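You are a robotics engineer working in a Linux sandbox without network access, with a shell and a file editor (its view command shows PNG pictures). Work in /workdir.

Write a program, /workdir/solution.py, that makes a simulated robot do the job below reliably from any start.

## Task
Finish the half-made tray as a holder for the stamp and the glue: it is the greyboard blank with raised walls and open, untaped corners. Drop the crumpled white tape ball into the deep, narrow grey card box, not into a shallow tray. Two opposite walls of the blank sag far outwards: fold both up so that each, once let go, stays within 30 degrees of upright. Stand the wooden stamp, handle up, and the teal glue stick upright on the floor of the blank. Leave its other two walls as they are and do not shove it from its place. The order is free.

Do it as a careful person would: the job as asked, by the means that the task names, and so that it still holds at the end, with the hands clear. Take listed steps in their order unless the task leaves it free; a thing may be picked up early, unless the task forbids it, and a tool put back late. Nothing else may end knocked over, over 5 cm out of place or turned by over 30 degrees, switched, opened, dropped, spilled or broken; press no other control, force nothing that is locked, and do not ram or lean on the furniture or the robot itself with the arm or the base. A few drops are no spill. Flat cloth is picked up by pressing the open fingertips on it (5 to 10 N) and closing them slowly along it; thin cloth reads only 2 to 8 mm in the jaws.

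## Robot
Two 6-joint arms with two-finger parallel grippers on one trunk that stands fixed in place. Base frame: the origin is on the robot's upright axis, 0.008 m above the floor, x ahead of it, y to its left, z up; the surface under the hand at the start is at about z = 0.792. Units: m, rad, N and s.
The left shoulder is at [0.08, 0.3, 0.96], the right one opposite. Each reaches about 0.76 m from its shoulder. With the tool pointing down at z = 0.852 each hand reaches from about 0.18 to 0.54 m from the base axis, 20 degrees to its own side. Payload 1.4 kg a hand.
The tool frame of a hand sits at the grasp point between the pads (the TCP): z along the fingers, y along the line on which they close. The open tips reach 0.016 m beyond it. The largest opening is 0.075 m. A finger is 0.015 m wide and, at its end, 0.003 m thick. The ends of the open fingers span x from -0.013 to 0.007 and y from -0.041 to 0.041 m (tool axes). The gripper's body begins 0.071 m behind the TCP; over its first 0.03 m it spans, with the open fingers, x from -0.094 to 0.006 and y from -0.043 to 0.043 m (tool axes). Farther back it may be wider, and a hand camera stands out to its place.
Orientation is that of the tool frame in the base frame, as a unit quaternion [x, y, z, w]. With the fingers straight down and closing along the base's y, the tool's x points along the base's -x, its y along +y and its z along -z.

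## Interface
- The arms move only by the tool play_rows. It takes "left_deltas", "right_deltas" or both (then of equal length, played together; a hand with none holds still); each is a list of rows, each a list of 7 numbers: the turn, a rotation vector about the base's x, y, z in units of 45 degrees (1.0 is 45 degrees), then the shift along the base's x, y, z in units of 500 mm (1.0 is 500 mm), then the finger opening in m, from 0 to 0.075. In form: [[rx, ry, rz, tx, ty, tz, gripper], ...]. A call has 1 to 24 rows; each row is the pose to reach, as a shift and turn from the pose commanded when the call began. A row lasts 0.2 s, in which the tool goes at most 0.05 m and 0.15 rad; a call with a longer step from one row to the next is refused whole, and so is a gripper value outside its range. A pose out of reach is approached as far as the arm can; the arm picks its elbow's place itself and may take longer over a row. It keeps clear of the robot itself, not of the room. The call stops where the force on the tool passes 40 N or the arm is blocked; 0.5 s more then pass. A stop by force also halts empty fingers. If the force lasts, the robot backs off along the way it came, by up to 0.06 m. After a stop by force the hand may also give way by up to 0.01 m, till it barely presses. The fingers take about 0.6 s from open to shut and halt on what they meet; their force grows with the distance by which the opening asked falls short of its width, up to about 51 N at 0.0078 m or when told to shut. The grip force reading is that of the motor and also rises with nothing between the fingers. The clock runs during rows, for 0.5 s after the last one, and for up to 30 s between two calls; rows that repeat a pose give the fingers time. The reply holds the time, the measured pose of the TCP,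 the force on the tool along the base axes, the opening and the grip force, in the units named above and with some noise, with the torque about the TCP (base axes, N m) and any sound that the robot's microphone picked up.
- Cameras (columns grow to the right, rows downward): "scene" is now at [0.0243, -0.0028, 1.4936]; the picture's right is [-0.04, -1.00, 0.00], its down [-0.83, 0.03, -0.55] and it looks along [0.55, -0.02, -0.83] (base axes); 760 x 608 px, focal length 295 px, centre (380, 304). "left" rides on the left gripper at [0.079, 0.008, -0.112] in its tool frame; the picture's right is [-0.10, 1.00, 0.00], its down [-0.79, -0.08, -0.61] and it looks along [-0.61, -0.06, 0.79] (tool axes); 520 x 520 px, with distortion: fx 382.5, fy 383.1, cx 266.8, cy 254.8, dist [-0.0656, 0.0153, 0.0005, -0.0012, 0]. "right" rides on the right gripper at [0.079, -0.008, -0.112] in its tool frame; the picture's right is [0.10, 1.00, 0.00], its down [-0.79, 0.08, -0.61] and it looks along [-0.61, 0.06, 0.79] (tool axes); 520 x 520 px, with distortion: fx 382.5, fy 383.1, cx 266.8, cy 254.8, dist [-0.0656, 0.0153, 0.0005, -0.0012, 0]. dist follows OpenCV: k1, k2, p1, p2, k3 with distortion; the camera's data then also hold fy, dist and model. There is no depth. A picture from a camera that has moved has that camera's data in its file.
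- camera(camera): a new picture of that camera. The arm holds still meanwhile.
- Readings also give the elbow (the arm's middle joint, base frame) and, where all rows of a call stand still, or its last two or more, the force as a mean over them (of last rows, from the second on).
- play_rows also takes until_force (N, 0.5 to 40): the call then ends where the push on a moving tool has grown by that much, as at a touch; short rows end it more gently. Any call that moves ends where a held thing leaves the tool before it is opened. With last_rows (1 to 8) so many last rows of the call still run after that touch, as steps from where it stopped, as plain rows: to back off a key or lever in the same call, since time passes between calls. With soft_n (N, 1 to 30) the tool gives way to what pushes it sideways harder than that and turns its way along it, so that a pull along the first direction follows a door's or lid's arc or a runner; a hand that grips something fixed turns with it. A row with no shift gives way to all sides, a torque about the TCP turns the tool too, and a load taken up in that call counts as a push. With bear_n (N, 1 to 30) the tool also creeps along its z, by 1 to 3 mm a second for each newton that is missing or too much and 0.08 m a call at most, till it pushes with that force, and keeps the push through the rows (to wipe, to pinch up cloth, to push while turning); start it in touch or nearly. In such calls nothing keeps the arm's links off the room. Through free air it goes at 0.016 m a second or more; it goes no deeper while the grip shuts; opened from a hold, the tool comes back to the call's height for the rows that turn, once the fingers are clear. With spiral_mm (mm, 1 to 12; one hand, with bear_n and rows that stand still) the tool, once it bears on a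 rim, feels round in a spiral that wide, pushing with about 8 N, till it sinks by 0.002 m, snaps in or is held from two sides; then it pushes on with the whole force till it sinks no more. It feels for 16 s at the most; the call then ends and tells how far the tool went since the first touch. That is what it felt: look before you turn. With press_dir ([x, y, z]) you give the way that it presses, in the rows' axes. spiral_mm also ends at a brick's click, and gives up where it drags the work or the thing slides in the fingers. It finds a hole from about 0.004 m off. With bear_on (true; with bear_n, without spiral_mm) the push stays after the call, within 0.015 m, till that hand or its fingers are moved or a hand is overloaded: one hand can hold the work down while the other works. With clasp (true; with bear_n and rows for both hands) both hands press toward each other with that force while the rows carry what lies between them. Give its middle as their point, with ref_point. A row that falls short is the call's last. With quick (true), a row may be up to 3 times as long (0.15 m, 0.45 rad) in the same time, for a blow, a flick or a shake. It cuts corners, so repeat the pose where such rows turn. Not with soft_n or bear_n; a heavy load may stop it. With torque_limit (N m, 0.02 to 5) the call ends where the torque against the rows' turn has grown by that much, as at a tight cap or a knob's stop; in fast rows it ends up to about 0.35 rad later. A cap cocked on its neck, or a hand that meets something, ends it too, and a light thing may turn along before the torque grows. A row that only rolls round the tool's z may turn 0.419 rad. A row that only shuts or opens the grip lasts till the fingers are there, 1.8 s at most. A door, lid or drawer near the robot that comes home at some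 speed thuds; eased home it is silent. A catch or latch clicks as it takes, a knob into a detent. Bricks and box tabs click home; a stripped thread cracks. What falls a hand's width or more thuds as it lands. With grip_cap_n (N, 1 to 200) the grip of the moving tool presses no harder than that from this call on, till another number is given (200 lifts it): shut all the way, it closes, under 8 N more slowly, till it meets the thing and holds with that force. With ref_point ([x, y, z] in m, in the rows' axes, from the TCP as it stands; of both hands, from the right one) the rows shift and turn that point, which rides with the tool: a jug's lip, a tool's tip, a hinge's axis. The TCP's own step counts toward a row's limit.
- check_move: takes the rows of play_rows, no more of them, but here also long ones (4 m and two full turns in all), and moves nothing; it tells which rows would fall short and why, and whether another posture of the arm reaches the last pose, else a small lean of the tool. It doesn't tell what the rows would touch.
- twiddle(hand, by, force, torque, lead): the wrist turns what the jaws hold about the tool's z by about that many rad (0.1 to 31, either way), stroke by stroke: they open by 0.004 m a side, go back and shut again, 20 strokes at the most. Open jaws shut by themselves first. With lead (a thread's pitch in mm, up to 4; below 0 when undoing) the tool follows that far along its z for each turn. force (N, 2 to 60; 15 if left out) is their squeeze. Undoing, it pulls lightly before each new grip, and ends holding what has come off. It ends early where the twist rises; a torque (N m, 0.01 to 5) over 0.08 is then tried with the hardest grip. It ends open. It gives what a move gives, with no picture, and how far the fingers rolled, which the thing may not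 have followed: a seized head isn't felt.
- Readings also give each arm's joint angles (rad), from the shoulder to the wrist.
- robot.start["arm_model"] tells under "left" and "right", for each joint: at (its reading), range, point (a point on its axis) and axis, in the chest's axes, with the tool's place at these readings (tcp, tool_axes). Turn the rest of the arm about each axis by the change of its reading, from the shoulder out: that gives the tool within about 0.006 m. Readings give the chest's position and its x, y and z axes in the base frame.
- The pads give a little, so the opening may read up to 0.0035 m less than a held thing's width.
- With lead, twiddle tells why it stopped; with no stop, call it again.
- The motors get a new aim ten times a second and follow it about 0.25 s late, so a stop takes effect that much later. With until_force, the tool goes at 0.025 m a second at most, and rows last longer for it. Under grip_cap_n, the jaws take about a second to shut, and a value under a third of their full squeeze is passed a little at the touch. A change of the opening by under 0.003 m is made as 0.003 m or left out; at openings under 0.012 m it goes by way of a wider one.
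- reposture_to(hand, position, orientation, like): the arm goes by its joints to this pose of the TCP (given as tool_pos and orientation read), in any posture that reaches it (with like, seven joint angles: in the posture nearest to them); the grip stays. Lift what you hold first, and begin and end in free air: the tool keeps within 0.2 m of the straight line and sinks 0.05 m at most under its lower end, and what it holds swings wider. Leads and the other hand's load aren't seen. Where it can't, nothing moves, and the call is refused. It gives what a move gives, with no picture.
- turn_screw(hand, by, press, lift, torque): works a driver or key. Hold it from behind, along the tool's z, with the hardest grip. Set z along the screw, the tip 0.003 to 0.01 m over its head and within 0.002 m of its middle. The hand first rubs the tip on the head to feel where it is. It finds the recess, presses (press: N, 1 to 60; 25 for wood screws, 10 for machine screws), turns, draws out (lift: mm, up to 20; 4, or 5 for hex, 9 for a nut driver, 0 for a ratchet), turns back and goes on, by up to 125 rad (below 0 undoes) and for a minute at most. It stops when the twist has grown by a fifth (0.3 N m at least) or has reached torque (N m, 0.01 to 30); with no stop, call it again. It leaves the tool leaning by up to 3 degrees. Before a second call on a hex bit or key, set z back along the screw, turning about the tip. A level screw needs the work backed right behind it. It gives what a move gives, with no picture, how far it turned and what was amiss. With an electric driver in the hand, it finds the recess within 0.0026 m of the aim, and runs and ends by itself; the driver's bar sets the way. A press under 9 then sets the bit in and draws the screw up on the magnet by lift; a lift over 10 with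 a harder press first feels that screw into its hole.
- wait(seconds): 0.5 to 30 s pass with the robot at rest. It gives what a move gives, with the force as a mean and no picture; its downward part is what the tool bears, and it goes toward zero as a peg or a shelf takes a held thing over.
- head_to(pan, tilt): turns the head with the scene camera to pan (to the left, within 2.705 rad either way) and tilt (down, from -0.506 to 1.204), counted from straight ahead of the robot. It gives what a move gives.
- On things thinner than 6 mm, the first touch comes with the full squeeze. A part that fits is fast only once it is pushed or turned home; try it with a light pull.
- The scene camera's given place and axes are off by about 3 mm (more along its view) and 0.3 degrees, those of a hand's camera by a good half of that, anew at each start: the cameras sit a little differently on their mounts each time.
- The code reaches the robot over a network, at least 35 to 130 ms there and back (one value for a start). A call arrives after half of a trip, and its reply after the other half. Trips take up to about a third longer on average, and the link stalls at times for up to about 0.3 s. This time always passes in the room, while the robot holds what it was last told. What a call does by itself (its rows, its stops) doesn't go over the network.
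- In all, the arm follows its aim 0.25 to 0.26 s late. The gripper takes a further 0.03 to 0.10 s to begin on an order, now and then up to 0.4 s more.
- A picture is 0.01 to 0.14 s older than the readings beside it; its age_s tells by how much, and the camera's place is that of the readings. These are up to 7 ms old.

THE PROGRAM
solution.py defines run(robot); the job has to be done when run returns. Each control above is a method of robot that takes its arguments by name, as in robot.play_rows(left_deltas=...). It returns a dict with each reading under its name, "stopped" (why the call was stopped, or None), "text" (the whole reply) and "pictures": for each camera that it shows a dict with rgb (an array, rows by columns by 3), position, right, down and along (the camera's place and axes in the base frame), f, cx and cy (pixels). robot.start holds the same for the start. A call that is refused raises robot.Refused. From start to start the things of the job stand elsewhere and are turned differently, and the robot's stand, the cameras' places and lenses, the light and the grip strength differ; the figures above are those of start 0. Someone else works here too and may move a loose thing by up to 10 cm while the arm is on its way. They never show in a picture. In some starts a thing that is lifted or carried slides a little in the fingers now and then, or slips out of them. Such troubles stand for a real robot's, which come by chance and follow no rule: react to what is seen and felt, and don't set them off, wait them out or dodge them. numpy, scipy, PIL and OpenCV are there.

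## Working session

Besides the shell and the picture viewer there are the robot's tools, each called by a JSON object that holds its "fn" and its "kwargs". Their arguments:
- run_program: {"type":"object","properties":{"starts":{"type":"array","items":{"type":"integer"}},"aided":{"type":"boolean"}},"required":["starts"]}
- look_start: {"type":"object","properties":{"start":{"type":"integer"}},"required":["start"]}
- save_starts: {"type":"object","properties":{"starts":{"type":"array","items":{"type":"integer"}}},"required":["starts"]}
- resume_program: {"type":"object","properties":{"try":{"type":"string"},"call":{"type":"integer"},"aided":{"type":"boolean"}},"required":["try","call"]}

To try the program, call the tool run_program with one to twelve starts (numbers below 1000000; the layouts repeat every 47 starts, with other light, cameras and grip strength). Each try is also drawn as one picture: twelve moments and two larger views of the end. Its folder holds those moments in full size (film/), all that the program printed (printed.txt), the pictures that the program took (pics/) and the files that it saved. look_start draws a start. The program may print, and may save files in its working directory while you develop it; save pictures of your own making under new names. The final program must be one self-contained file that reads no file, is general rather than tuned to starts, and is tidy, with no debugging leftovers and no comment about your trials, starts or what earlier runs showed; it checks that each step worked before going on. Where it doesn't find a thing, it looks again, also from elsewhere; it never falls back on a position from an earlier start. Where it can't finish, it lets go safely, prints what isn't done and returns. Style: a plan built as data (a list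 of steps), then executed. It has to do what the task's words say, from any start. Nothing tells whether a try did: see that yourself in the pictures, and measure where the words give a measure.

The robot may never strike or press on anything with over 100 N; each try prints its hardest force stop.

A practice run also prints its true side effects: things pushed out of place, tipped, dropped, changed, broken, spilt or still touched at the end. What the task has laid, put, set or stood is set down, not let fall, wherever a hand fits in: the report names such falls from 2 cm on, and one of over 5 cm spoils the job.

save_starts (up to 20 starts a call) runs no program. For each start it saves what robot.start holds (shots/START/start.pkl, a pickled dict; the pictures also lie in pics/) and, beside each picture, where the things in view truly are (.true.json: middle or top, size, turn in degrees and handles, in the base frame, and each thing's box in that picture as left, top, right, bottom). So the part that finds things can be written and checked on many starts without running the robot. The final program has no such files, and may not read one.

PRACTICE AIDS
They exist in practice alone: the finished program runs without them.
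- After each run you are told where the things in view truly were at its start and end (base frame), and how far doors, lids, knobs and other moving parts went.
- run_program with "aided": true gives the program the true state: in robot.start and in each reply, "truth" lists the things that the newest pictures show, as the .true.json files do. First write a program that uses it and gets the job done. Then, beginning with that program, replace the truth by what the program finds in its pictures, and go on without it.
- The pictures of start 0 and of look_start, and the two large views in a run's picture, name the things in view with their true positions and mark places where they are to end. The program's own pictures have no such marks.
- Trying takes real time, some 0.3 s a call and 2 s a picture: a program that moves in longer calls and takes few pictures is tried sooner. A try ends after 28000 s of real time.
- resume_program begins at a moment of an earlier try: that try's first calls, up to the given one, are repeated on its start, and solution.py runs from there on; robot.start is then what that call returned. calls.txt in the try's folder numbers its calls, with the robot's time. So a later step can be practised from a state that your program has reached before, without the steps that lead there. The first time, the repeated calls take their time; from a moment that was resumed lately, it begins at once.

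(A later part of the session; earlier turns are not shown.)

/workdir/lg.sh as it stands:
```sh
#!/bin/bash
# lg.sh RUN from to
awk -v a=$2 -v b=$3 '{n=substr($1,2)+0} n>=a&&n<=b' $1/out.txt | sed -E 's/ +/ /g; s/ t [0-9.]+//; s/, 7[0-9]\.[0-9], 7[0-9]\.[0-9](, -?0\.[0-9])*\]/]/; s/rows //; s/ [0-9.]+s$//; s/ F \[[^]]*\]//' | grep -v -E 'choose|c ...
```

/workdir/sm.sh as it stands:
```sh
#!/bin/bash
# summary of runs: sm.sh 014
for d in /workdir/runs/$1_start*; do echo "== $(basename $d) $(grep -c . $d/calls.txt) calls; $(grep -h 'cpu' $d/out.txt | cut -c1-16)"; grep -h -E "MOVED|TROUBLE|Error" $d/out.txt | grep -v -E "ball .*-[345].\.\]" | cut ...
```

{"fn": "run_program", "kwargs": {"starts": [4701,4721,3,9,14,17,31,39,46], "aided": true}}

```text
start 4701: the program ran to its end; ended at 189 s after 110 calls; force stops 0; side effects: none; picture: runs/019_start4701/film.png
truly, at the start (base frame, m): crumpled tape ball middle [0.612, -0.089, 0.831], turned -94.0 degrees; deep card box middle [0.648, 0.157, 0.837], turned 157.0 degrees; blank wall middle [0.605, -0.152, 0.819], turned to 39.2 degrees (shut 0.0, open 90.0); blank wall middle [0.617, -0.027, 0.819], turned to 39.2 degrees (shut 0.0, open 90.0); lot stamp middle [0.579, -0.226, 0.845], turned 176.0 degrees; greyboard blank middle [0.611, -0.089, 0.808], turned -96.0 degrees; glue stick middle [0.636, 0.066, 0.856], turned 121.0 degrees; cream card strip middle [0.591, 0.37, 0.809], turned -94.0 degrees; cream card strip middle [0.598, 0.344, 0.808], turned -94.0 degrees; white card strip middle [0.513, 0.486, 0.808], turned -94.0 degrees; blank wall middle [0.556, -0.084, 0.825], turned to 73.1 degrees (shut 0.0, open 90.0); cream card strip middle [0.663, 0.388, 0.808], turned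 -94.0 degrees; grey card tray middle [0.554, 0.557, 0.825], turned 174.0 degrees; tape roll middle [0.642, -0.506, 0.879], turned to -0.0 degrees (shut 0.0, open 360.0); cream card strip middle [0.56, 0.562, 0.81], turned 157.0 degrees; tape dispenser middle [0.64, -0.537, 0.854], turned -94.0 degrees
truly, at the end (base frame, m): crumpled tape ball middle [0.666, 0.159, 0.831], turned -125.0 degrees; deep card box middle [0.648, 0.157, 0.837], turned 157.0 degrees; blank wall middle [0.605, -0.141, 0.825], turned to 76.2 degrees (shut 0.0, open 90.0); blank wall middle [0.618, -0.035, 0.825], turned to 77.7 degrees (shut 0.0, open 90.0); lot stamp middle [0.602, -0.113, 0.846], turned 174.0 degrees; greyboard blank middle [0.612, -0.088, 0.808], turned -97.0 degrees; glue stick middle [0.594, -0.062, 0.857], turned 98.0 degrees; grey card tray middle [0.17, -0.63, 0.684], turned 8.0 degrees; grey card tray middle [0.216, -0.709, 0.658], turned -102.0 degrees; grey card tray middle [0.185, -0.684, 0.638], turned 43.0 degrees; grey card tray middle [0.088, -0.74, 0.672], turned -163.0 degrees; grey card tray middle [0.204, -0.785, 0.693], turned -142.0 degrees; white card strip middle [0.513, 0.486, 0.808], turned -94.0 degrees; grey card tray middle [0.214, -0.675, 0.595], turned 63.0 degrees
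truly, parts that move: blank wall turns from 0 (shut) to 90 (open) degrees: 39.2 at the start, 38.7 to 39.2 on the way, 38.7 at the end; blank wall turns from 0 (shut) to 90 (open) degrees: 39.2 at the start, 38.7 to 39.2 on the way, 38.7 at the end; blank wall turns from 0 (shut) to 90 (open) degrees: 73.1 at the start, 73.1 to 73.2 on the way, 73.2 at the end; tape roll turns from 0 (shut) to 360 (open) degrees: -0 at the start, -0 to -0 on the way, -0 at the end; blank wall turns from 0 (shut) to 90 (open) degrees: 73.1 at the start, 73.1 to 73.7 on the way, 73.7 at the end; blank wall turns from 0 (shut) to 90 (open) degrees: 0 at the start, 0 to 0 on the way, 0 at the end; blank wall turns from 0 (shut) to 90 (open) degrees: -0.1 at the start, -0.1 to -0.1 on the way, -0.1 at the end; blank wall turns from 0 (shut) to 90 (open) degrees: 0 at the start, 0 to 0 on the way, 0 at the end
Done: the tape ball is in the deep box
Done: the blank's right wall stays up
Done: the blank's left wall stays up
Done: the stamp stands in the blank
Done: the glue stick stands in the blank

start 4721: the program ran to its end; ended at 207 s after 111 calls; force stops 0; side effects: none; picture: runs/019_start4721/film.png
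truly, at the start (base frame, m): crumpled tape ball middle [0.59, -0.112, 0.814], turned -95.0 degrees; deep card box middle [0.604, 0.028, 0.82], turned 7.0 degrees; blank wall middle [0.581, -0.174, 0.802], turned to 39.2 degrees (shut 0.0, open 90.0); blank wall middle [0.597, -0.05, 0.802], turned to 39.2 degrees (shut 0.0, open 90.0); lot stamp middle [0.738, -0.15, 0.828], turned -140.0 degrees; greyboard blank middle [0.589, -0.112, 0.791], turned -97.0 degrees; glue stick middle [0.499, 0.069, 0.839], turned -62.0 degrees; cream card strip middle [0.584, 0.347, 0.792], turned -95.0 degrees; cream card strip middle [0.591, 0.322, 0.791], turned -95.0 degrees; white card strip middle [0.51, 0.467, 0.791], turned -95.0 degrees; blank wall middle [0.535, -0.105, 0.808], turned to 73.1 degrees (shut 0.0, open 90.0); white card strip middle [0.621, 0.416, 0.791], turned -95.0 degrees; cream card strip middle [0.657, 0.364, 0.791], turned -95.0 degrees; grey card tray middle [0.554, 0.536, 0.808], turned 173.0 degrees; cream card strip middle [0.559, 0.541, 0.793], turned 156.0 degrees; tape roll middle [0.607, -0.529, 0.862], turned to -0.0 degrees (shut 0.0, open 360.0)
truly, at the end (base frame, m): crumpled tape ball middle [0.592, 0.026, 0.814], turned -43.0 degrees; deep card box middle [0.595, 0.021, 0.82], turned 1.0 degrees; blank wall middle [0.585, -0.169, 0.808], turned to 76.0 degrees (shut 0.0, open 90.0); blank wall middle [0.599, -0.062, 0.808], turned to 76.3 degrees (shut 0.0, open 90.0); lot stamp middle [0.581, -0.139, 0.829], turned 172.0 degrees; greyboard blank middle [0.592, -0.115, 0.791], turned -97.0 degrees; glue stick middle [0.615, -0.097, 0.84], turned -73.0 degrees; white card strip middle [0.51, 0.467, 0.791], turned -95.0 degrees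; grey card tray middle [0.131, -0.638, 0.667], turned 7.0 degrees; grey card tray middle [0.554, 0.536, 0.808], turned 173.0 degrees; cream card strip middle [0.559, 0.541, 0.793], turned 156.0 degrees; grey card tray middle [0.174, -0.718, 0.641], turned -104.0 degrees; grey card tray middle [0.144, -0.692, 0.621], turned 41.0 degrees; grey card tray middle [-0.063, -0.566, 0.656], turned -141.0 degrees; grey card tray middle [-0.003, -0.647, 0.646], turned 22.0 degrees; grey card strip middle [0.586, 0.633, 0.806], turned -169.0 degrees
truly, parts that move: blank wall turns from 0 (shut) to 90 (open) degrees: 39.2 at the start, 38.7 to 39.2 on the way, 38.7 at the end; blank wall turns from 0 (shut) to 90 (open) degrees: 39.2 at the start, 38.7 to 39.2 on the way, 38.7 at the end; blank wall turns from 0 (shut) to 90 (open) degrees: 73.1 at the start, 73.1 to 73.1 on the way, 73.1 at the end; tape roll turns from 0 (shut) to 360 (open) degrees: -0 at the start, -0 to -0 on the way, -0 at the end; blank wall turns from 0 (shut) to 90 (open) degrees: 73.1 at the start, 73.1 to 73.1 on the way, 73.1 at the end; blank wall turns from 0 (shut) to 90 (open) degrees: 0 at the start, 0 to 0 on the way, 0 at the end; blank wall turns from 0 (shut) to 90 (open) degrees: -0.1 at the start, -0.1 to -0.1 on the way, -0.1 at the end; blank wall turns from 0 (shut) to 90 (open) degrees: 0 at the start, 0 to 0 on the way, 0 at the end
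Done: the tape ball is in the deep box
Done: the blank's right wall stays up
Done: the blank's left wall stays up
Done: the stamp stands in the blank
Done: the glue stick stands in the blank

start 3: the program ran to its end; ended at 157 s after 99 calls; force stops 0; side effects: none; picture: runs/019_start3/film.png
truly, at the start (base frame, m): crumpled tape ball middle [0.59, -0.085, 0.818], turned -95.0 degrees; deep card box middle [0.631, 0.054, 0.824], turned -160.0 degrees; blank wall middle [0.581, -0.147, 0.806], turned to 39.2 degrees (shut 0.0, open 90.0); blank wall middle [0.597, -0.023, 0.806], turned to 39.2 degrees (shut 0.0, open 90.0); lot stamp middle [0.616, -0.273, 0.831], turned -136.0 degrees; greyboard blank middle [0.589, -0.085, 0.795], turned -97.0 degrees; glue stick middle [0.501, 0.025, 0.842], turned 7.0 degrees; cream card strip middle [0.583, 0.375, 0.796], turned -95.0 degrees; cream card strip middle [0.59, 0.349, 0.794], turned -95.0 degrees; white card strip middle [0.508, 0.494, 0.794], turned -95.0 degrees; blank wall middle [0.535, -0.078, 0.811], turned to 73.1 degrees (shut 0.0, open 90.0); tape roll middle [0.608, -0.502, 0.866], turned to -0.0 degrees (shut 0.0, open 360.0); cream card strip middle [0.656, 0.391, 0.794], turned -95.0 degrees; tape dispenser middle [0.605, -0.534, 0.841], turned -95.0 degrees; grey card tray middle [0.552, 0.563, 0.812], turned 173.0 degrees; cream card strip middle [0.558, 0.568, 0.796], turned 156.0 degrees
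truly, at the end (base frame, m): crumpled tape ball middle [0.625, 0.047, 0.818], turned -130.0 degrees; deep card box middle [0.625, 0.055, 0.824], turned -161.0 degrees; blank wall middle [0.584, -0.139, 0.812], turned to 77.5 degrees (shut 0.0, open 90.0); blank wall middle [0.598, -0.033, 0.812], turned to 76.5 degrees (shut 0.0, open 90.0); lot stamp middle [0.586, -0.109, 0.833], turned 173.0 degrees; greyboard blank middle [0.591, -0.086, 0.795], turned -97.0 degrees; glue stick middle [0.501, 0.025, 0.842], turned 7.0 degrees; grey card tray middle [0.132, -0.611, 0.67], turned 7.0 degrees; grey card tray middle [0.176, -0.692, 0.644], turned -104.0 degrees; grey card tray middle [0.146, -0.666, 0.625], turned 41.0 degrees; grey card tray middle [0.161, -0.768, 0.679], turned -144.0 degrees; grey card tray middle [0.046, -0.719, 0.658], turned -165.0 degrees; white card strip middle [0.508, 0.494, 0.794], turned -95.0 degrees; tape strip end middle [0.601, -0.582, 0.877], turned -95.0 degrees; tape strip middle [0.598, -0.612, 0.877], turned -95.0 degrees; tape roll middle [0.608, -0.502, 0.866], turned to -0.0 degrees (shut 0.0, open 360.0)
truly, parts that move: blank wall turns from 0 (shut) to 90 (open) degrees: 39.2 at the start, 38.5 to 39.2 on the way, 38.5 at the end; blank wall turns from 0 (shut) to 90 (open) degrees: 39.2 at the start, 38.6 to 39.2 on the way, 38.6 at the end; blank wall turns from 0 (shut) to 90 (open) degrees: 73.1 at the start, 73.1 to 73.1 on the way, 73.1 at the end; tape roll turns from 0 (shut) to 360 (open) degrees: -0 at the start, -0 to -0 on the way, -0 at the end; blank wall turns from 0 (shut) to 90 (open) degrees: 73.1 at the start, 73.1 to 73.3 on the way, 73.3 at the end; blank wall turns from 0 (shut) to 90 (open) degrees: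 0 at the start, 0 to 0 on the way, 0 at the end; blank wall turns from 0 (shut) to 90 (open) degrees: 0 at the start, 0 to 0 on the way, 0 at the end; blank wall turns from 0 (shut) to 90 (open) degrees: -0.1 at the start, -0.1 to -0.1 on the way, -0.1 at the end
Trouble: there is no way to move the glue.
Trouble: there is no way to move the glue.
Trouble: there is no way to move the glue.
Trouble: there is no way to move the glue.
Trouble: there is no way to move the glue.
Trouble: there is no way to move the glue.
Done: the tape ball is in the deep box
Done: the blank's right wall stays up
Done: the blank's left wall stays up
Done: the stamp stands in the blank
NOT done: the glue stick stands in the blank

start 9: the program ran to its end; ended at 217 s after 131 calls; force stops 0; side effects: none; picture: runs/019_start9/film.png
truly, at the start (base frame, m): crumpled tape ball middle [0.552, -0.08, 0.833], turned -92.0 degrees; deep card box middle [0.6, 0.135, 0.84], turned 89.0 degrees; blank wall middle [0.547, -0.142, 0.821], turned to 39.2 degrees (shut 0.0, open 90.0); blank wall middle [0.556, -0.017, 0.821], turned to 39.2 degrees (shut 0.0, open 90.0); lot stamp middle [0.673, -0.114, 0.847], turned -14.0 degrees; greyboard blank middle [0.551, -0.08, 0.81], turned -94.0 degrees; glue stick middle [0.53, 0.03, 0.858], turned 97.0 degrees; cream card strip middle [0.529, 0.353, 0.81], turned -92.0 degrees; cream card strip middle [0.521, 0.379, 0.811], turned -92.0 degrees; white card strip middle [0.44, 0.494, 0.81], turned -92.0 degrees; white card strip middle [0.554, 0.449, 0.811], turned -92.0 degrees; blank wall middle [0.497, -0.076, 0.827], turned to 73.1 degrees (shut 0.0, open 90.0); tape roll middle [0.592, -0.495, 0.882], turned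 to -0.0 degrees (shut 0.0, open 360.0); grey card tray middle [0.481, 0.566, 0.828], turned 176.0 degrees; cream card strip middle [0.486, 0.57, 0.812], turned 159.0 degrees; blank wall middle [0.606, -0.084, 0.827], turned to 73.1 degrees (shut 0.0, open 90.0)
truly, at the end (base frame, m): crumpled tape ball middle [0.594, 0.137, 0.833], turned -73.0 degrees; deep card box middle [0.6, 0.135, 0.84], turned 89.0 degrees; blank wall middle [0.554, -0.124, 0.827], turned to 75.6 degrees (shut 0.0, open 90.0); blank wall middle [0.559, -0.017, 0.828], turned to 76.7 degrees (shut 0.0, open 90.0); lot stamp middle [0.547, -0.093, 0.849], turned -5.0 degrees; greyboard blank middle [0.556, -0.071, 0.81], turned -93.0 degrees; glue stick middle [0.583, -0.044, 0.86], turned 101.0 degrees; white card strip middle [0.44, 0.494, 0.81], turned -92.0 degrees; grey card tray middle [0.481, 0.566, 0.828], turned 176.0 degrees; grey card tray middle [0.122, -0.63, 0.686], turned 10.0 degrees; cream card strip middle [0.486, 0.57, 0.812], turned 159.0 degrees; grey card tray middle [0.17, -0.708, 0.66], turned -101.0 degrees; grey card strip middle [0.508, 0.664, 0.826], turned -166.0 degrees; grey card tray middle [0.138, -0.683, 0.64], turned 44.0 degrees; white card strip middle [0.509, 0.672, 0.829], turned -173.0 degrees; white card strip middle [0.508, 0.665, 0.82], turned -179.0 degrees
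truly, parts that move: blank wall turns from 0 (shut) to 90 (open) degrees: 39.2 at the start, 38.9 to 89 on the way, 89 at the end; blank wall turns from 0 (shut) to 90 (open) degrees: 39.2 at the start, 37.9 to 39.2 on the way, 37.9 at the end; blank wall turns from 0 (shut) to 90 (open) degrees: 73.1 at the start, 73.1 to 73.3 on the way, 73.3 at the end; tape roll turns from 0 (shut) to 360 (open) degrees: -0 at the start, -0 to -0 on the way, -0 at the end; blank wall turns from 0 (shut) to 90 (open) degrees: 73.1 at the start, 73.1 to 73.1 on the way, 73.1 at the end; blank wall turns from 0 (shut) to 90 (open) degrees: 0 at the start, 0 to 0 on the way, 0 at the end; blank wall turns from 0 (shut) to 90 (open) degrees: 0 at the start, 0 to 0 on the way, 0 at the end; blank wall turns from 0 (shut) to 90 (open) degrees: -0.1 at the start, -0.1 to -0.1 on the way, -0.1 at the end
Trouble: the blank is not where it was.
Done: the tape ball is in the deep box
Done: the blank's right wall stays up
Done: the blank's left wall stays up
Done: the stamp stands in the blank
Done: the glue stick stands in the blank

start 14: the program ran to its end; ended at 185 s after 113 calls; force stops 0; side effects: none; picture: runs/019_start14/film.png
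truly, at the start (base frame, m): crumpled tape ball middle [0.385, -0.462, 0.822], turned -131.0 degrees; deep card box middle [0.482, -0.31, 0.828], turned -153.0 degrees; blank wall middle [0.427, -0.415, 0.81], turned to 39.2 degrees (shut 0.0, open 90.0); greyboard blank middle [0.384, -0.461, 0.799], turned -133.0 degrees; glue stick middle [0.516, -0.221, 0.846], turned -132.0 degrees; blank wall middle [0.344, -0.424, 0.815], turned to 73.1 degrees (shut 0.0, open 90.0); blank wall middle [0.424, -0.499, 0.815], turned to 73.1 degrees (shut 0.0, open 90.0); black tape spool middle [0.572, -0.507, 0.818], turned -111.0 degrees; blank wall middle [0.606, -0.466, 0.799], turned to 0.0 degrees (shut 0.0, open 90.0); cream card strip middle [0.638, -0.11, 0.798], turned -131.0 degrees; cream card strip middle [0.648, -0.085, 0.8], turned -131.0 degrees; spoilt blank middle [0.633, -0.535, 0.799], turned -69.0 degrees; grey card tray middle [0.745, -0.326, 0.818], turned -158.0 degrees; white card strip middle [0.657, 0.055, 0.798], turned -131.0 degrees; cream card strip middle [0.716, -0.114, 0.798], turned -131.0 degrees; grey card tray middle [0.733, 0.086, 0.816], turned 137.0 degrees
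truly, at the end (base frame, m): crumpled tape ball middle [0.493, -0.32, 0.825], turned -145.0 degrees; deep card box middle [0.482, -0.31, 0.828], turned -153.0 degrees; blank wall middle [0.35, -0.5, 0.816], turned to 79.4 degrees (shut 0.0, open 90.0); blank wall middle [0.425, -0.423, 0.816], turned to 74.7 degrees (shut 0.0, open 90.0); lot stamp middle [0.367, -0.472, 0.837], turned 135.0 degrees; greyboard blank middle [0.387, -0.462, 0.799], turned -134.0 degrees; glue stick middle [0.423, -0.453, 0.848], turned -158.0 degrees; tape roll middle [0.155, -0.81, 0.87], turned to -0.0 degrees (shut 0.0, open 360.0); grey card tray middle [-0.295, -0.621, 0.674], turned -29.0 degrees; tape dispenser middle [0.134, -0.834, 0.845], turned -131.0 degrees; tape strip middle [0.082, -0.894, 0.881], turned -131.0 degrees; grey card tray middle [-0.306, -0.712, 0.648], turned -140.0 degrees
truly, parts that move: blank wall turns from 0 (shut) to 90 (open) degrees: 39.2 at the start, 39.1 to 39.2 on the way, 39.1 at the end; blank wall turns from 0 (shut) to 90 (open) degrees: 73.1 at the start, 73.1 to 73.2 on the way, 73.2 at the end; blank wall turns from 0 (shut) to 90 (open) degrees: 73.1 at the start, 73.1 to 73.5 on the way, 73.5 at the end; blank wall turns from 0 (shut) to 90 (open) degrees: 0 at the start, 0 to 0 on the way, 0 at the end; blank wall turns from 0 (shut) to 90 (open) degrees: 39.2 at the start, 39.2 to 39.2 on the way, 39.2 at the end; tape roll turns from 0 (shut) to 360 (open) degrees: -0 at the start, -0 to -0 on the way, -0 at the end; blank wall turns from 0 (shut) to 90 (open) degrees: 39.2 at the start, 39.1 to 90.4 on the way, 79.5 at the end; blank wall turns from 0 (shut) to 90 (open) degrees: -0.1 at the start, -0.1 to -0.1 on the way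, -0.1 at the end
Done: the tape ball is in the deep box
Done: the blank's right wall stays up
Done: the blank's left wall stays up
Done: the stamp stands in the blank
Done: the glue stick stands in the blank

start 17: the program ran to its end; ended at 264 s after 145 calls; force stops 0; side effects: none; picture: runs/019_start17/film.png
truly, at the start (base frame, m): crumpled tape ball middle [0.608, -0.08, 0.83], turned -88.0 degrees; deep card box middle [0.64, 0.189, 0.837], turned -151.0 degrees; blank wall middle [0.607, -0.143, 0.818], turned to 39.2 degrees (shut 0.0, open 90.0); blank wall middle [0.608, -0.017, 0.818], turned to 39.2 degrees (shut 0.0, open 90.0); lot stamp middle [0.761, -0.126, 0.844], turned 77.0 degrees; greyboard blank middle [0.607, -0.08, 0.807], turned -90.0 degrees; glue stick middle [0.585, 0.032, 0.855], turned -28.0 degrees; cream card strip middle [0.546, 0.375, 0.808], turned -88.0 degrees; cream card strip middle [0.556, 0.351, 0.807], turned -88.0 degrees; white card strip middle [0.458, 0.485, 0.807], turned -88.0 degrees; white card strip middle [0.575, 0.448, 0.808], turned -89.0 degrees; blank wall middle [0.553, -0.079, 0.824], turned to 73.1 degrees (shut 0.0, open 90.0); grey card tray middle [0.494, 0.559, 0.825], turned 180.0 degrees; cream card strip middle [0.499, 0.564, 0.809], turned 163.0 degrees; tape roll middle [0.676, -0.492, 0.879], turned to -0.0 degrees (shut 0.0, open 360.0); blank wall middle [0.662, -0.08, 0.824], turned to 73.1 degrees (shut 0.0, open 90.0)
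truly, at the end (base frame, m): crumpled tape ball middle [0.642, 0.192, 0.83], turned -111.0 degrees; deep card box middle [0.64, 0.189, 0.837], turned -151.0 degrees; blank wall middle [0.607, -0.129, 0.825], turned to 76.0 degrees (shut 0.0, open 90.0); blank wall middle [0.608, -0.021, 0.824], turned to 75.3 degrees (shut 0.0, open 90.0); lot stamp middle [0.598, -0.086, 0.846], turned 29.0 degrees; greyboard blank middle [0.608, -0.075, 0.807], turned -91.0 degrees; glue stick middle [0.587, -0.051, 0.857], turned -75.0 degrees; white card strip middle [0.458, 0.485, 0.807], turned -88.0 degrees; grey card tray middle [0.494, 0.559, 0.825], turned 180.0 degrees; cream card strip middle [0.499, 0.564, 0.809], turned 163.0 degrees; grey card tray middle [0.216, -0.657, 0.683], turned 14.0 degrees; grey card strip middle [0.514, 0.659, 0.823], turned -162.0 degrees; white card strip middle [0.515, 0.668, 0.826], turned -169.0 degrees; white card strip middle [0.514, 0.659, 0.813], turned -176.0 degrees; white card strip middle [0.513, 0.657, 0.807], turned -88.0 degrees; grey card tray middle [0.015, -0.61, 0.672], turned -134.0 degrees
truly, parts that move: blank wall turns from 0 (shut) to 90 (open) degrees: 39.2 at the start, 38.9 to 76.3 on the way, 76.3 at the end; blank wall turns from 0 (shut) to 90 (open) degrees: 39.2 at the start, 38.4 to 39.2 on the way, 38.4 at the end; blank wall turns from 0 (shut) to 90 (open) degrees: 73.1 at the start, 73.1 to 73.5 on the way, 73.5 at the end; tape roll turns from 0 (shut) to 360 (open) degrees: -0 at the start, -0 to -0 on the way, -0 at the end; blank wall turns from 0 (shut) to 90 (open) degrees: 73.1 at the start, 73.1 to 73.2 on the way, 73.2 at the end; blank wall turns from 0 (shut) to 90 (open) degrees: 0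 at the start, 0 to 0 on the way, 0 at the end; blank wall turns from 0 (shut) to 90 (open) degrees: 0 at the start, 0 to 0 on the way, 0 at the end; blank wall turns from 0 (shut) to 90 (open) degrees: -0.1 at the start, -0.1 to -0.1 on the way, -0.1 at the end
Trouble: the glue is not in the fingers.
Done: the tape ball is in the deep box
Done: the blank's right wall stays up
Done: the blank's left wall stays up
Done: the stamp stands in the blank
Done: the glue stick stands in the blank

start 31: the program ran to its end; ended at 184 s after 115 calls; force stops 0; side effects: none; picture: runs/019_start31/film.png
truly, at the start (base frame, m): crumpled tape ball middle [0.612, 0.016, 0.818], turned -83.0 degrees; deep card box middle [0.628, 0.158, 0.824], turned 106.0 degrees; blank wall middle [0.616, -0.047, 0.806], turned to 39.2 degrees (shut 0.0, open 90.0); blank wall middle [0.606, 0.078, 0.806], turned to 39.2 degrees (shut 0.0, open 90.0); lot stamp middle [0.589, -0.098, 0.832], turned 14.0 degrees; greyboard blank middle [0.611, 0.016, 0.795], turned -85.0 degrees; glue stick middle [0.587, 0.267, 0.843], turned 9.0 degrees; cream card strip middle [0.521, 0.44, 0.795], turned -83.0 degrees; cream card strip middle [0.509, 0.464, 0.796], turned -83.0 degrees; white card strip middle [0.411, 0.564, 0.795], turned -83.0 degrees; cream card strip middle [0.577, 0.495, 0.795], turned -83.0 degrees; white card strip middle [0.531, 0.538, 0.796], turned -83.0 degrees; tape roll middle [0.716, -0.388, 0.866], turned to -0.0 degrees (shut 0.0, open 360.0); blank wall middle [0.556, 0.011, 0.812], turned to 73.1 degrees (shut 0.0, open 90.0); tape dispenser middle [0.72, -0.42, 0.841], turned -83.0 degrees; grey card tray middle [0.44, 0.642, 0.812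], turned -175.0 degrees
truly, at the end (base frame, m): crumpled tape ball middle [0.624, 0.161, 0.818], turned -59.0 degrees; deep card box middle [0.627, 0.158, 0.824], turned 106.0 degrees; blank wall middle [0.62, -0.039, 0.812], turned to 76.1 degrees (shut 0.0, open 90.0); blank wall middle [0.612, 0.068, 0.812], turned to 75.2 degrees (shut 0.0, open 90.0); lot stamp middle [0.614, -0.013, 0.833], turned 6.0 degrees; greyboard blank middle [0.616, 0.014, 0.795], turned -85.0 degrees; glue stick middle [0.597, 0.03, 0.844], turned -6.0 degrees; white card strip middle [0.411, 0.564, 0.795], turned -83.0 degrees; grey card tray middle [0.069, -0.566, 0.66], turned -128.0 degrees; grey card tray middle [0.44, 0.642, 0.812], turned -175.0 degrees; cream card strip middle [0.444, 0.647, 0.797], turned 168.0 degrees; grey card tray middle [0.273, -0.595, 0.671], turned 19.0 degrees; grey card tray middle [0.145, -0.632, 0.65], turned 34.0 degrees; grey card tray middle [0.212, -0.717, 0.659], turned -153.0 degrees; cream card strip middle [0.509, 0.464, 0.796], turned -83.0 degrees; grey card strip middle [0.451, 0.743, 0.81], turned -157.0 degrees
truly, parts that move: blank wall turns from 0 (shut) to 90 (open) degrees: 39.2 at the start, 39 to 39.2 on the way, 39 at the end; blank wall turns from 0 (shut) to 90 (open) degrees: 39.2 at the start, 38.9 to 39.2 on the way, 38.9 at the end; tape roll turns from 0 (shut) to 360 (open) degrees: -0 at the start, -0 to -0 on the way, -0 at the end; blank wall turns from 0 (shut) to 90 (open) degrees: 73.1 at the start, 73.1 to 73.2 on the way, 73.2 at the end; blank wall turns from 0 (shut) to 90 (open) degrees: 73.1 at the start, 73.1 to 73.3 on the way, 73.3 at the end; blank wall turns from 0 (shut) to 90 (open) degrees: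 0 at the start, 0 to 0 on the way, 0 at the end; blank wall turns from 0 (shut) to 90 (open) degrees: -0.1 at the start, -0.1 to -0.1 on the way, -0.1 at the end; blank wall turns from 0 (shut) to 90 (open) degrees: 0 at the start, 0 to 0 on the way, 0 at the end
Done: the tape ball is in the deep box
Done: the blank's right wall stays up
Done: the blank's left wall stays up
Done: the stamp stands in the blank
Done: the glue stick stands in the blank

start 39: the program ran to its end; ended at 209 s after 131 calls; force stops 0; side effects: none; picture: runs/019_start39/film.png
truly, at the start (base frame, m): crumpled tape ball middle [0.641, 0.026, 0.817], turned -85.0 degrees; deep card box middle [0.662, 0.243, 0.823], turned 98.0 degrees; blank wall middle [0.643, -0.037, 0.805], turned to 39.2 degrees (shut 0.0, open 90.0); blank wall middle [0.636, 0.089, 0.805], turned to 39.2 degrees (shut 0.0, open 90.0); lot stamp middle [0.68, -0.155, 0.83], turned -66.0 degrees; greyboard blank middle [0.64, 0.026, 0.794], turned -87.0 degrees; glue stick middle [0.574, 0.109, 0.841], turned -151.0 degrees; cream card strip middle [0.561, 0.452, 0.793], turned -85.0 degrees; cream card strip middle [0.55, 0.476, 0.795], turned -85.0 degrees; white card strip middle [0.455, 0.58, 0.793], turned -85.0 degrees; cream card strip middle [0.619, 0.506, 0.793], turned -85.0 degrees; white card strip middle [0.574, 0.55, 0.794], turned -85.0 degrees; blank wall middle [0.585, 0.023, 0.81], turned to 73.1 degrees (shut 0.0, open 90.0); tape roll middle [0.734, -0.381, 0.865], turned to -0.0 degrees (shut 0.0, open 360.0); tape dispenser middle [0.736, -0.413, 0.84], turned -85.0 degrees; grey card tray middle [0.285, -0.575, 0.669], turned 17.0 degrees
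truly, at the end (base frame, m): crumpled tape ball middle [0.655, 0.246, 0.817], turned -77.0 degrees; deep card box middle [0.662, 0.243, 0.823], turned 98.0 degrees; blank wall middle [0.645, -0.03, 0.811], turned to 75.4 degrees (shut 0.0, open 90.0); blank wall middle [0.638, 0.078, 0.811], turned to 75.1 degrees (shut 0.0, open 90.0); lot stamp middle [0.64, -0.006, 0.832], turned 2.0 degrees; greyboard blank middle [0.642, 0.024, 0.794], turned -87.0 degrees; glue stick middle [0.617, 0.042, 0.843], turned -162.0 degrees; grey card tray middle [0.285, -0.575, 0.669], turned 17.0 degrees; white card strip middle [0.455, 0.58, 0.793], turned -85.0 degrees; grey card tray middle [0.156, -0.609, 0.649], turned 32.0 degrees; grey card tray middle [0.221, -0.696, 0.657], turned -155.0 degrees; grey card tray middle [0.486, 0.657, 0.811], turned -177.0 degrees; grey card tray middle [0.211, -0.579, 0.608], turned -48.0 degrees; grey card tray middle [0.309, -0.626, 0.624], turned 51.0 degrees; grey card tray middle [0.343, -0.646, 0.643], turned -94.0 degrees; cream card strip middle [0.49, 0.662, 0.795], turned 166.0 degrees
truly, parts that move: blank wall turns from 0 (shut) to 90 (open) degrees: 39.2 at the start, 36.1 to 39.2 on the way, 36.1 at the end; blank wall turns from 0 (shut) to 90 (open) degrees: 39.2 at the start, 39 to 39.2 on the way, 39 at the end; blank wall turns from 0 (shut) to 90 (open) degrees: 73.1 at the start, 73.1 to 73.2 on the way, 73.2 at the end; tape roll turns from 0 (shut) to 360 (open) degrees: -0 at the start, -0 to -0 on the way, -0 at the end; blank wall turns from 0 (shut) to 90 (open) degrees: 73.1 at the start, 73.1 to 73.2 on the way, 73.2 at the end; blank wall turns from 0 (shut) to 90 (open) degrees: 0 at the start, 0 to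 0 on the way, 0 at the end; blank wall turns from 0 (shut) to 90 (open) degrees: -0.1 at the start, -0.1 to -0.1 on the way, -0.1 at the end; blank wall turns from 0 (shut) to 90 (open) degrees: 0 at the start, 0 to 0 on the way, 0 at the end
Done: the tape ball is in the deep box
Done: the blank's right wall stays up
Done: the blank's left wall stays up
Done: the stamp stands in the blank
Done: the glue stick stands in the blank

start 46: the program ran to its end; ended at 203 s after 102 calls; force stops 0; side effects: none; picture: runs/019_start46/film.png
truly, at the start (base frame, m): crumpled tape ball middle [0.621, -0.125, 0.824], turned -94.0 degrees; deep card box middle [0.732, 0.073, 0.83], turned 94.0 degrees; blank wall middle [0.614, -0.187, 0.812], turned to 39.2 degrees (shut 0.0, open 90.0); blank wall middle [0.626, -0.062, 0.812], turned to 39.2 degrees (shut 0.0, open 90.0); lot stamp middle [0.694, -0.316, 0.838], turned 120.0 degrees; greyboard blank middle [0.62, -0.125, 0.801], turned -96.0 degrees; glue stick middle [0.606, 0.072, 0.849], turned -106.0 degrees; white card strip middle [0.522, 0.451, 0.801], turned -94.0 degrees; cream card strip middle [0.6, 0.334, 0.802], turned -94.0 degrees; cream card strip middle [0.607, 0.309, 0.801], turned -94.0 degrees; blank wall middle [0.565, -0.119, 0.818], turned to 73.1 degrees (shut 0.0, open 90.0); white card strip middle [0.635, 0.404, 0.802], turned -94.0 degrees; grey card tray middle [0.563, 0.522, 0.819], turned 174.0 degrees; cream card strip middle [0.672, 0.353, 0.801], turned -94.0 degrees; cream card strip middle [0.569, 0.526, 0.803], turned 157.0 degrees; blank wall middle [0.674, -0.13, 0.818], turned to 73.1 degrees (shut 0.0, open 90.0)
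truly, at the end (base frame, m): crumpled tape ball middle [0.642, -0.117, 0.824], turned -80.0 degrees; deep card box middle [0.732, 0.073, 0.83], turned 94.0 degrees; blank wall middle [0.615, -0.178, 0.818], turned to 75.9 degrees (shut 0.0, open 90.0); blank wall middle [0.627, -0.071, 0.818], turned to 76.6 degrees (shut 0.0, open 90.0); lot stamp middle [0.615, -0.154, 0.839], turned 173.0 degrees; greyboard blank middle [0.621, -0.124, 0.801], turned -96.0 degrees; glue stick middle [0.604, -0.103, 0.85], turned -116.0 degrees; white card strip middle [0.522, 0.451, 0.801], turned -94.0 degrees; grey card tray middle [-0.017, -0.6, 0.666], turned -139.0 degrees; grey card tray middle [0.179, -0.665, 0.677], turned 8.0 degrees; grey card tray middle [0.563, 0.522, 0.819], turned 174.0 degrees; grey card tray middle [0.046, -0.679, 0.656], turned 24.0 degrees; cream card strip middle [0.569, 0.526, 0.803], turned 157.0 degrees; grey card tray middle [0.096, -0.775, 0.665], turned -163.0 degrees; grey card tray middle [0.105, -0.658, 0.615], turned -57.0 degrees; grey card tray middle [-0.018, -0.656, 0.622], turned 85.0 degrees
truly, parts that move: blank wall turns from 0 (shut) to 90 (open) degrees: 39.2 at the start, 39.2 to 76 on the way, 76 at the end; blank wall turns from 0 (shut) to 90 (open) degrees: 39.2 at the start, 39.2 to 89.6 on the way, 76.7 at the end; blank wall turns from 0 (shut) to 90 (open) degrees: 73.1 at the start, 73.1 to 73.1 on the way, 73.1 at the end; blank wall turns from 0 (shut) to 90 (open) degrees: 73.1 at the start, 73.1 to 73.1 on the way, 73.1 at the end; tape roll turns from 0 (shut) to 360 (open) degrees: -0 at the start, -0 to -0 on the way, -0 at the end; blank wall turns from 0 (shut) to 90 (open) degrees: 0 at the start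, 0 to 0 on the way, 0 at the end; blank wall turns from 0 (shut) to 90 (open) degrees: -0.1 at the start, -0.1 to -0.1 on the way, -0.1 at the end; blank wall turns from 0 (shut) to 90 (open) degrees: 0 at the start, 0 to 0 on the way, 0 at the end
Trouble: there is no way to move the ball.
Trouble: there is no way to move the ball.
Trouble: there is no way to move the ball.
Trouble: there is no way to move the ball.
NOT done: the tape ball is in the deep box
Done: the blank's right wall stays up
Done: the blank's left wall stays up
Done: the stamp stands in the blank
Done: the glue stick stands in the blank
```

```bash
cd /workdir && ./sm.sh 019 | grep -v "no way"; ./lg.sh runs/019_start46 0 22 140 | grep -v "^\[[0-9]*\] \(left\|right\)" | head -50
```

```text
== 019_start14 113 calls; [113] cpu 45.918
[37] MOVED greyboard blank [6. 6. 0.] yaw -1.0 tilt 0
[39] MOVED greyboard blank [ -8. -11.   0.] yaw 0.0 tilt 0
[61] MOVED greyboard blank [13.  7.  0.] yaw 2.0 tilt 0
== 019_start17 145 calls; [145] cpu 74.707
[15] MOVED crumpled tape ball [4. 6. 0.] yaw -1.0 tilt 0
[40] MOVED greyboard blank [1. 6. 0.] yaw 0.0 tilt 0
[41] MOVED greyboard blank [ 5. -5.  0.] yaw -1.0 tilt 0
[79] MOVED greyboard blank [ 0. -6.  0.] yaw 0.0 tilt 0
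[82] MOVED greyboard blank [ 3. 12.  0.] yaw -1.0 tilt 0
[99] MOVED lot stamp [-7.  2.  2.] yaw 0.0 tilt 9
== 019_start3 99 calls; [99] cpu 42.5321
[25] MOVED deep card box [-6.  1.  0.] yaw -1.0 tilt 0
[43] MOVED greyboard blank [  0. -12.   0.] yaw -1.0 tilt 1
[65] MOVED greyboard blank [ 1. 10.  0.] yaw 0.0 tilt 0
NOT done: the glue stick stands in the blank
== 019_start31 115 calls; [115] cpu 35.922
[44] MOVED greyboard blank [ 6. -8.  0.] yaw 1.0 tilt 0
[63] MOVED greyboard blank [5. 5. 0.] yaw 0.0 tilt 0
== 019_start39 131 calls; [131] cpu 42.044
[42] MOVED greyboard blank [ 8. -2.  0.] yaw 0.0 tilt 0
[44] MOVED greyboard blank [-7. -4.  0.] yaw 0.0 tilt 0
[79] MOVED greyboard blank [  8. -10.   0.] yaw -1.0 tilt 0
[80] MOVED greyboard blank [-4. 12.  1.] yaw 0.0 tilt 2
== 019_start46 102 calls; [102] cpu 72.453
[22] MOVED greyboard blank [ 5. -7.  0.] yaw -1.0 tilt 0
[43] MOVED crumpled tape ball [8. 5. 1.] yaw -1.0 tilt 1
[43] MOVED greyboard blank [ 9. 10.  2.] yaw -1.0 tilt 1
[45] MOVED crumpled tape ball [-8. -4. -1.] yaw 0.0 tilt 0
[45] MOVED greyboard blank [-9. -4. -1.] yaw 0.0 tilt 0
[63] MOVED crumpled tape ball [1. 8. 0.] yaw 1.0 tilt 0
[91] MOVED crumpled tape ball [22. -4.  0.] yaw 7.0 tilt 0
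NOT done: the tape ball is in the deep box
== 019_start4701 110 calls; [110] cpu 44.737
[23] MOVED crumpled tape ball [ 20.   1. -86.] yaw -42.0 tilt 0
[37] MOVED greyboard blank [ 5. -4.  0.] yaw 0.0 tilt 0
[58] MOVED greyboard blank [-1. 11.  1.] yaw 0.0 tilt 1
== 019_start4721 111 calls; [111] cpu 66.291
[22] MOVED deep card box [-7. -1.  0.] yaw -3.0 tilt 0
[23] MOVED crumpled tape ball [-2. -8.  0.] yaw -3.0 tilt 0
[23] MOVED deep card box [-2. -9.  0.] yaw -3.0 tilt 0
[36] MOVED greyboard blank [ 3. -6.  0.] yaw 0.0 tilt 0
[54] MOVED greyboard blank [ 0. -7.  0.] yaw 0.0 tilt 0
[58] MOVED greyboard blank [ 3. 13.  0.] yaw 0.0 tilt 0
== 019_start9 131 calls; [131] cpu 49.794
[39] MOVED greyboard blank [1. 6. 0.] yaw 1.0 tilt 0
[41] MOVED greyboard blank [ 2. -9.  2.] yaw -2.0 tilt 2
[79] MOVED greyboard blank [ 7. 13.  0.] yaw -1.0 tilt 0
[129] TROUBLE the blank is not where it was
[4] survey
[5] find blank x594 0.65 at [ 628.2 -128.5 816.8] moved [370. 428.4 0. ] lean 0 [73. 39. 73. 39.] err [ 8.2 -3.5 -1. ] tilt 0
[5] find box x432 0.65 at [740.4 70.1 830. ] moved [482.1 627. 0. ] lean 0 err [ 8.4 -2.9 0. ] tilt 0
[5] find stamp x1566 0.61 at [ 703.6 -321.5 837.5] moved [445.4 235.4 0. ] lean 0 err [ 9.6 -5.5 -0.5] tilt 0
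[5] find glue x648 0.55 at [615.1 69.6 848.5] moved [356.9 626.5 0. ] lean 0 err [ 9.1 -2.4 -0.5] tilt 0
[5] find ball x1 0.30 at [ 630.3 -128. 822. ] moved [2. 0.5 0. ] lean 0 err [ 9.3 -3. -2. ] tilt 0
[5] find ball x27 0.37 at [ 626.1 -181.9 822. ] moved [367.9 375. 0. ] lean 0 err [ 5.1 -56.9 -2. ] tilt 0
[6] measure right
[7] find blank x5 0.73 at [ 624.2 -124.1 816. ] moved [-4. 4.4 -0.8] lean 0 [72.8 37.7 72.6 38.8] err [ 4.2 0.9 -1.8] tilt 0
[7] arm [-0.4 -1.7 0.7] [-0.8 -0.2 1.5] table 799.2
[8] look right ball
[9] find stamp x1 0.79 at [ 700.5 -319. 836.7] moved [ 0.8 -1.7 0. ] lean 0 err [ 6.5 -3. -1.3] tilt 0
[9] find ball x1 0.28 at [ 691.1 -262.7 821.2] moved [21. 12.8 0. ] lean 0 err [ 70.1 -137.7 -2.8] tilt 0
[9] find ball x37 0.30 at [ 691.1 -262.6 821.2] moved [136.1 51.2 0. ] lean 0 err [ 70.1 -137.6 -2.8] tilt 0
[9] arm [-0.4 -1.7 0.9] [-0.8 -0.5 1.5] table 799.2
[9] pick ball 
[9] TROUBLE there is no way to move the ball
[9] set_aside ball
[9] pick ball 
[9] TROUBLE there is no way to move the ball
[9] recover
[10] survey
[11] find blank x1 0.65 at [ 624.4 -124.2 816. ] moved [ 0.2 -0.2 0. ] lean 0 [72.8 37.7 72.6 38.8] err [ 4.4 0.8 -1.8] tilt 0
[11] find box x1 0.65 at [736.7 74.8 829.2] moved [0.2 0.1 0. ] lean 0 err [ 4.7 1.8 -0.8] tilt 0
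[11] find stamp x1 0.62 at [ 699.9 -317.3 836.7] moved [-0.6 1.7 0. ] lean 0 err [ 5.9 -1.3 -1.3] tilt 0
[11] find glue x1 0.56 at [611.2 74.3 847.7] moved [0.1 0. 0. ] lean 0 err [ 5.2 2.3 -1.3] tilt 0
[11] find ball x1 0.12 at [ 700.4 -291.5 821.2] moved [ 9.4 -28.8 0. ] lean 0 err [ 79.4 -166.5 -2.8] tilt 0
[11] find ball x16 0.42 at [708.5 97.7 821.2] moved [297.9 500.6 0. ] lean 0 err [ 87.5 222.7 -2.8] tilt 0
[11] fold 3
[12] look right blank
[13] find box x1 0.67 at [734.1 69.5 829.2] moved [-2.6 -5.3 0. ] lean 0 err [ 2.1 -3.5 -0.8] tilt 0
[13] find blank x9 0.75 at [ 625. -125.7 816. ] moved [ 0.6 -1.5 0. ] lean 0 [72.7 38.2 72. 37.5] err [ 5. -0.7 -1.8] tilt 0
[13] arm [-0.3 -1.5 -1. ] [-0.8 -0.1 1.5] table 799.2
[14] look right blank
[15] find stamp x1 0.68 at [ 698.6 -319. 836.7] moved [-1.3 -1.7 0. ] lean 0 err [ 4.6 -3. -1.3] tilt 0
[15] find blank x1 0.57 at [ 625.6 -126.5 816. ] moved [ 0.6 -0.8 0. ] lean 0 [72.7 38.2 72. 37.5] err [ 5.6 -1.5 -1.8] tilt 0
[15] arm [-0.3 -1.4 -0.9] [-1. -0.1 1.6] table 799.2
[22] MOVED greyboard blank [ 5. -7. 0.] yaw -1.0 tilt 0
```

```bash
cd /workdir && grep -n -E "TROUBLE|set_aside|pick" runs/019_start3/out.txt | head -12; ./lg.sh runs/019_start3 92 95 140 | head -30
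```

```text
11:[5] pick ball 
163:[73] pick stamp 
216:[93] pick glue 
218:[93] TROUBLE there is no way to move the glue
219:[93] set_aside glue
220:[93] pick glue 
222:[93] TROUBLE there is no way to move the glue
230:[94] pick glue 
232:[94] TROUBLE there is no way to move the glue
233:[94] set_aside glue
234:[94] pick glue 
236:[94] TROUBLE there is no way to move the glue
[92] right 16 [ 187.6 -522.9 995.6] open 0.075 0.1 true [ 586. -109. 833.] y173 t0 
[92] survey
[93] find blank x1 0.61 at [592.9 -80.8 811.4] moved [-1.5 8.4 0. ] lean 0 [72.1 76.1 73.1 76.8] err [ 1.9 5.2 -0.4] tilt 0
[93] find box x1 0.59 at [627.5 59.7 824.6] moved [1.7 4.8 0. ] lean 0 err [2.5 4.7 0.6] tilt 0
[93] find stamp x1 0.63 at [ 587.4 -103.1 833.4] moved [-1.4 9.3 0. ] lean 0 err [1.4 5.9 0.4] tilt 0
[93] find glue x1 0.63 at [580.2 34. 806.6] moved [-0.1 -0.1 0. ] lean 90 err [ 79.2 9. -35.4] tilt 0
[93] find ball x1 0.51 at [625.9 51.7 816.6] moved [-0.7 -0.5 0. ] lean 0 err [ 0.9 4.7 -1.4] tilt 0
[93] pick glue 
[93] TROUBLE there is no way to move the glue
[93] set_aside glue
[93] pick glue 
[93] TROUBLE there is no way to move the glue
[93] recover
[93] survey
[94] find blank x1 0.59 at [592.9 -80.7 811.4] moved [0. 0.1 0. ] lean 0 [72.1 76.1 73.1 76.8] err [ 1.9 5.3 -0.4] tilt 0
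[94] find box x1 0.60 at [627.4 59.9 824.6] moved [-0. 0.2 0. ] lean 0 err [2.4 4.9 0.6] tilt 0
[94] find stamp x1 0.62 at [ 587.4 -103. 833.4] moved [0. 0.1 0. ] lean 0 err [1.4 6. 0.4] tilt 0
[94] find glue x1 0.62 at [580.1 33.8 806.6] moved [-0.2 -0.2 0. ] lean 90 err [ 79.1 8.8 -35.4] tilt 0
[94] find ball x1 0.55 at [626.5 52.6 816.6] moved [0.6 0.9 0. ] lean 0 err [ 1.5 5.6 -1.4] tilt 0
[94] pick glue 
[94] TROUBLE there is no way to move the glue
[94] set_aside glue
[94] pick glue 
[94] TROUBLE there is no way to move the glue
[94] recover
[94] survey
[95] find blank x1 0.59 at [593. -80.7 811.4] moved [0. 0. 0.] lean 0 [72.1 76.1 73.1 76.8] err [ 2. 5.3 -0.4] tilt 0
[95] find box x1 0.60 at [627.4 59.8 824.6] moved [-0.1 -0. 0. ] lean 0 err [2.4 4.8 0.6] tilt 0
[95] find stamp x1 0.63 at [ 587.4 -103. 833.4] moved [ 0. -0. 0.] lean 0 err [1.4 6. 0.4] tilt 0
[95] find glue x1 0.63 at [580. 33.8 806.6] moved [-0.1 -0. 0. ] lean 90 err [ 79. 8.8 -35.4] tilt 0
```

```bash
cd /workdir && cat sheet.py && python3 show.py runs/019_start46 5 7 9 11
```

```text
import pickle,cv2,numpy as np,sys
def sheet(ims,cols=4,sc=1,out='pics/m.png'):
    ims=[cv2.resize(np.ascontiguousarray(i),None,fx=sc,fy=sc,interpolation=cv2.INTER_AREA if sc<1 else cv2.INTER_CUBIC) for i in ims]
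    h,w=ims[0].shape[:2];ims=[cv2.resize(i,(w,h)) for i in ims]
    while len(ims)%cols:ims.append(ims[0]*0)
    cv2.imwrite(out,np.vstack([np.hstack(ims[i:i+cols]) for i in range(0,len(ims),cols)]))
if __name__=='__main__':
    L=pickle.load(open(sys.argv[1]+'/log.pkl','rb'))
    ims=[p['rgb'][::-1,::-1,::-1] for t,r in L[1:] for c,p in r.get('pictures',{}).items() if c!='scene']
    sheet(ims,5,0.62)
```

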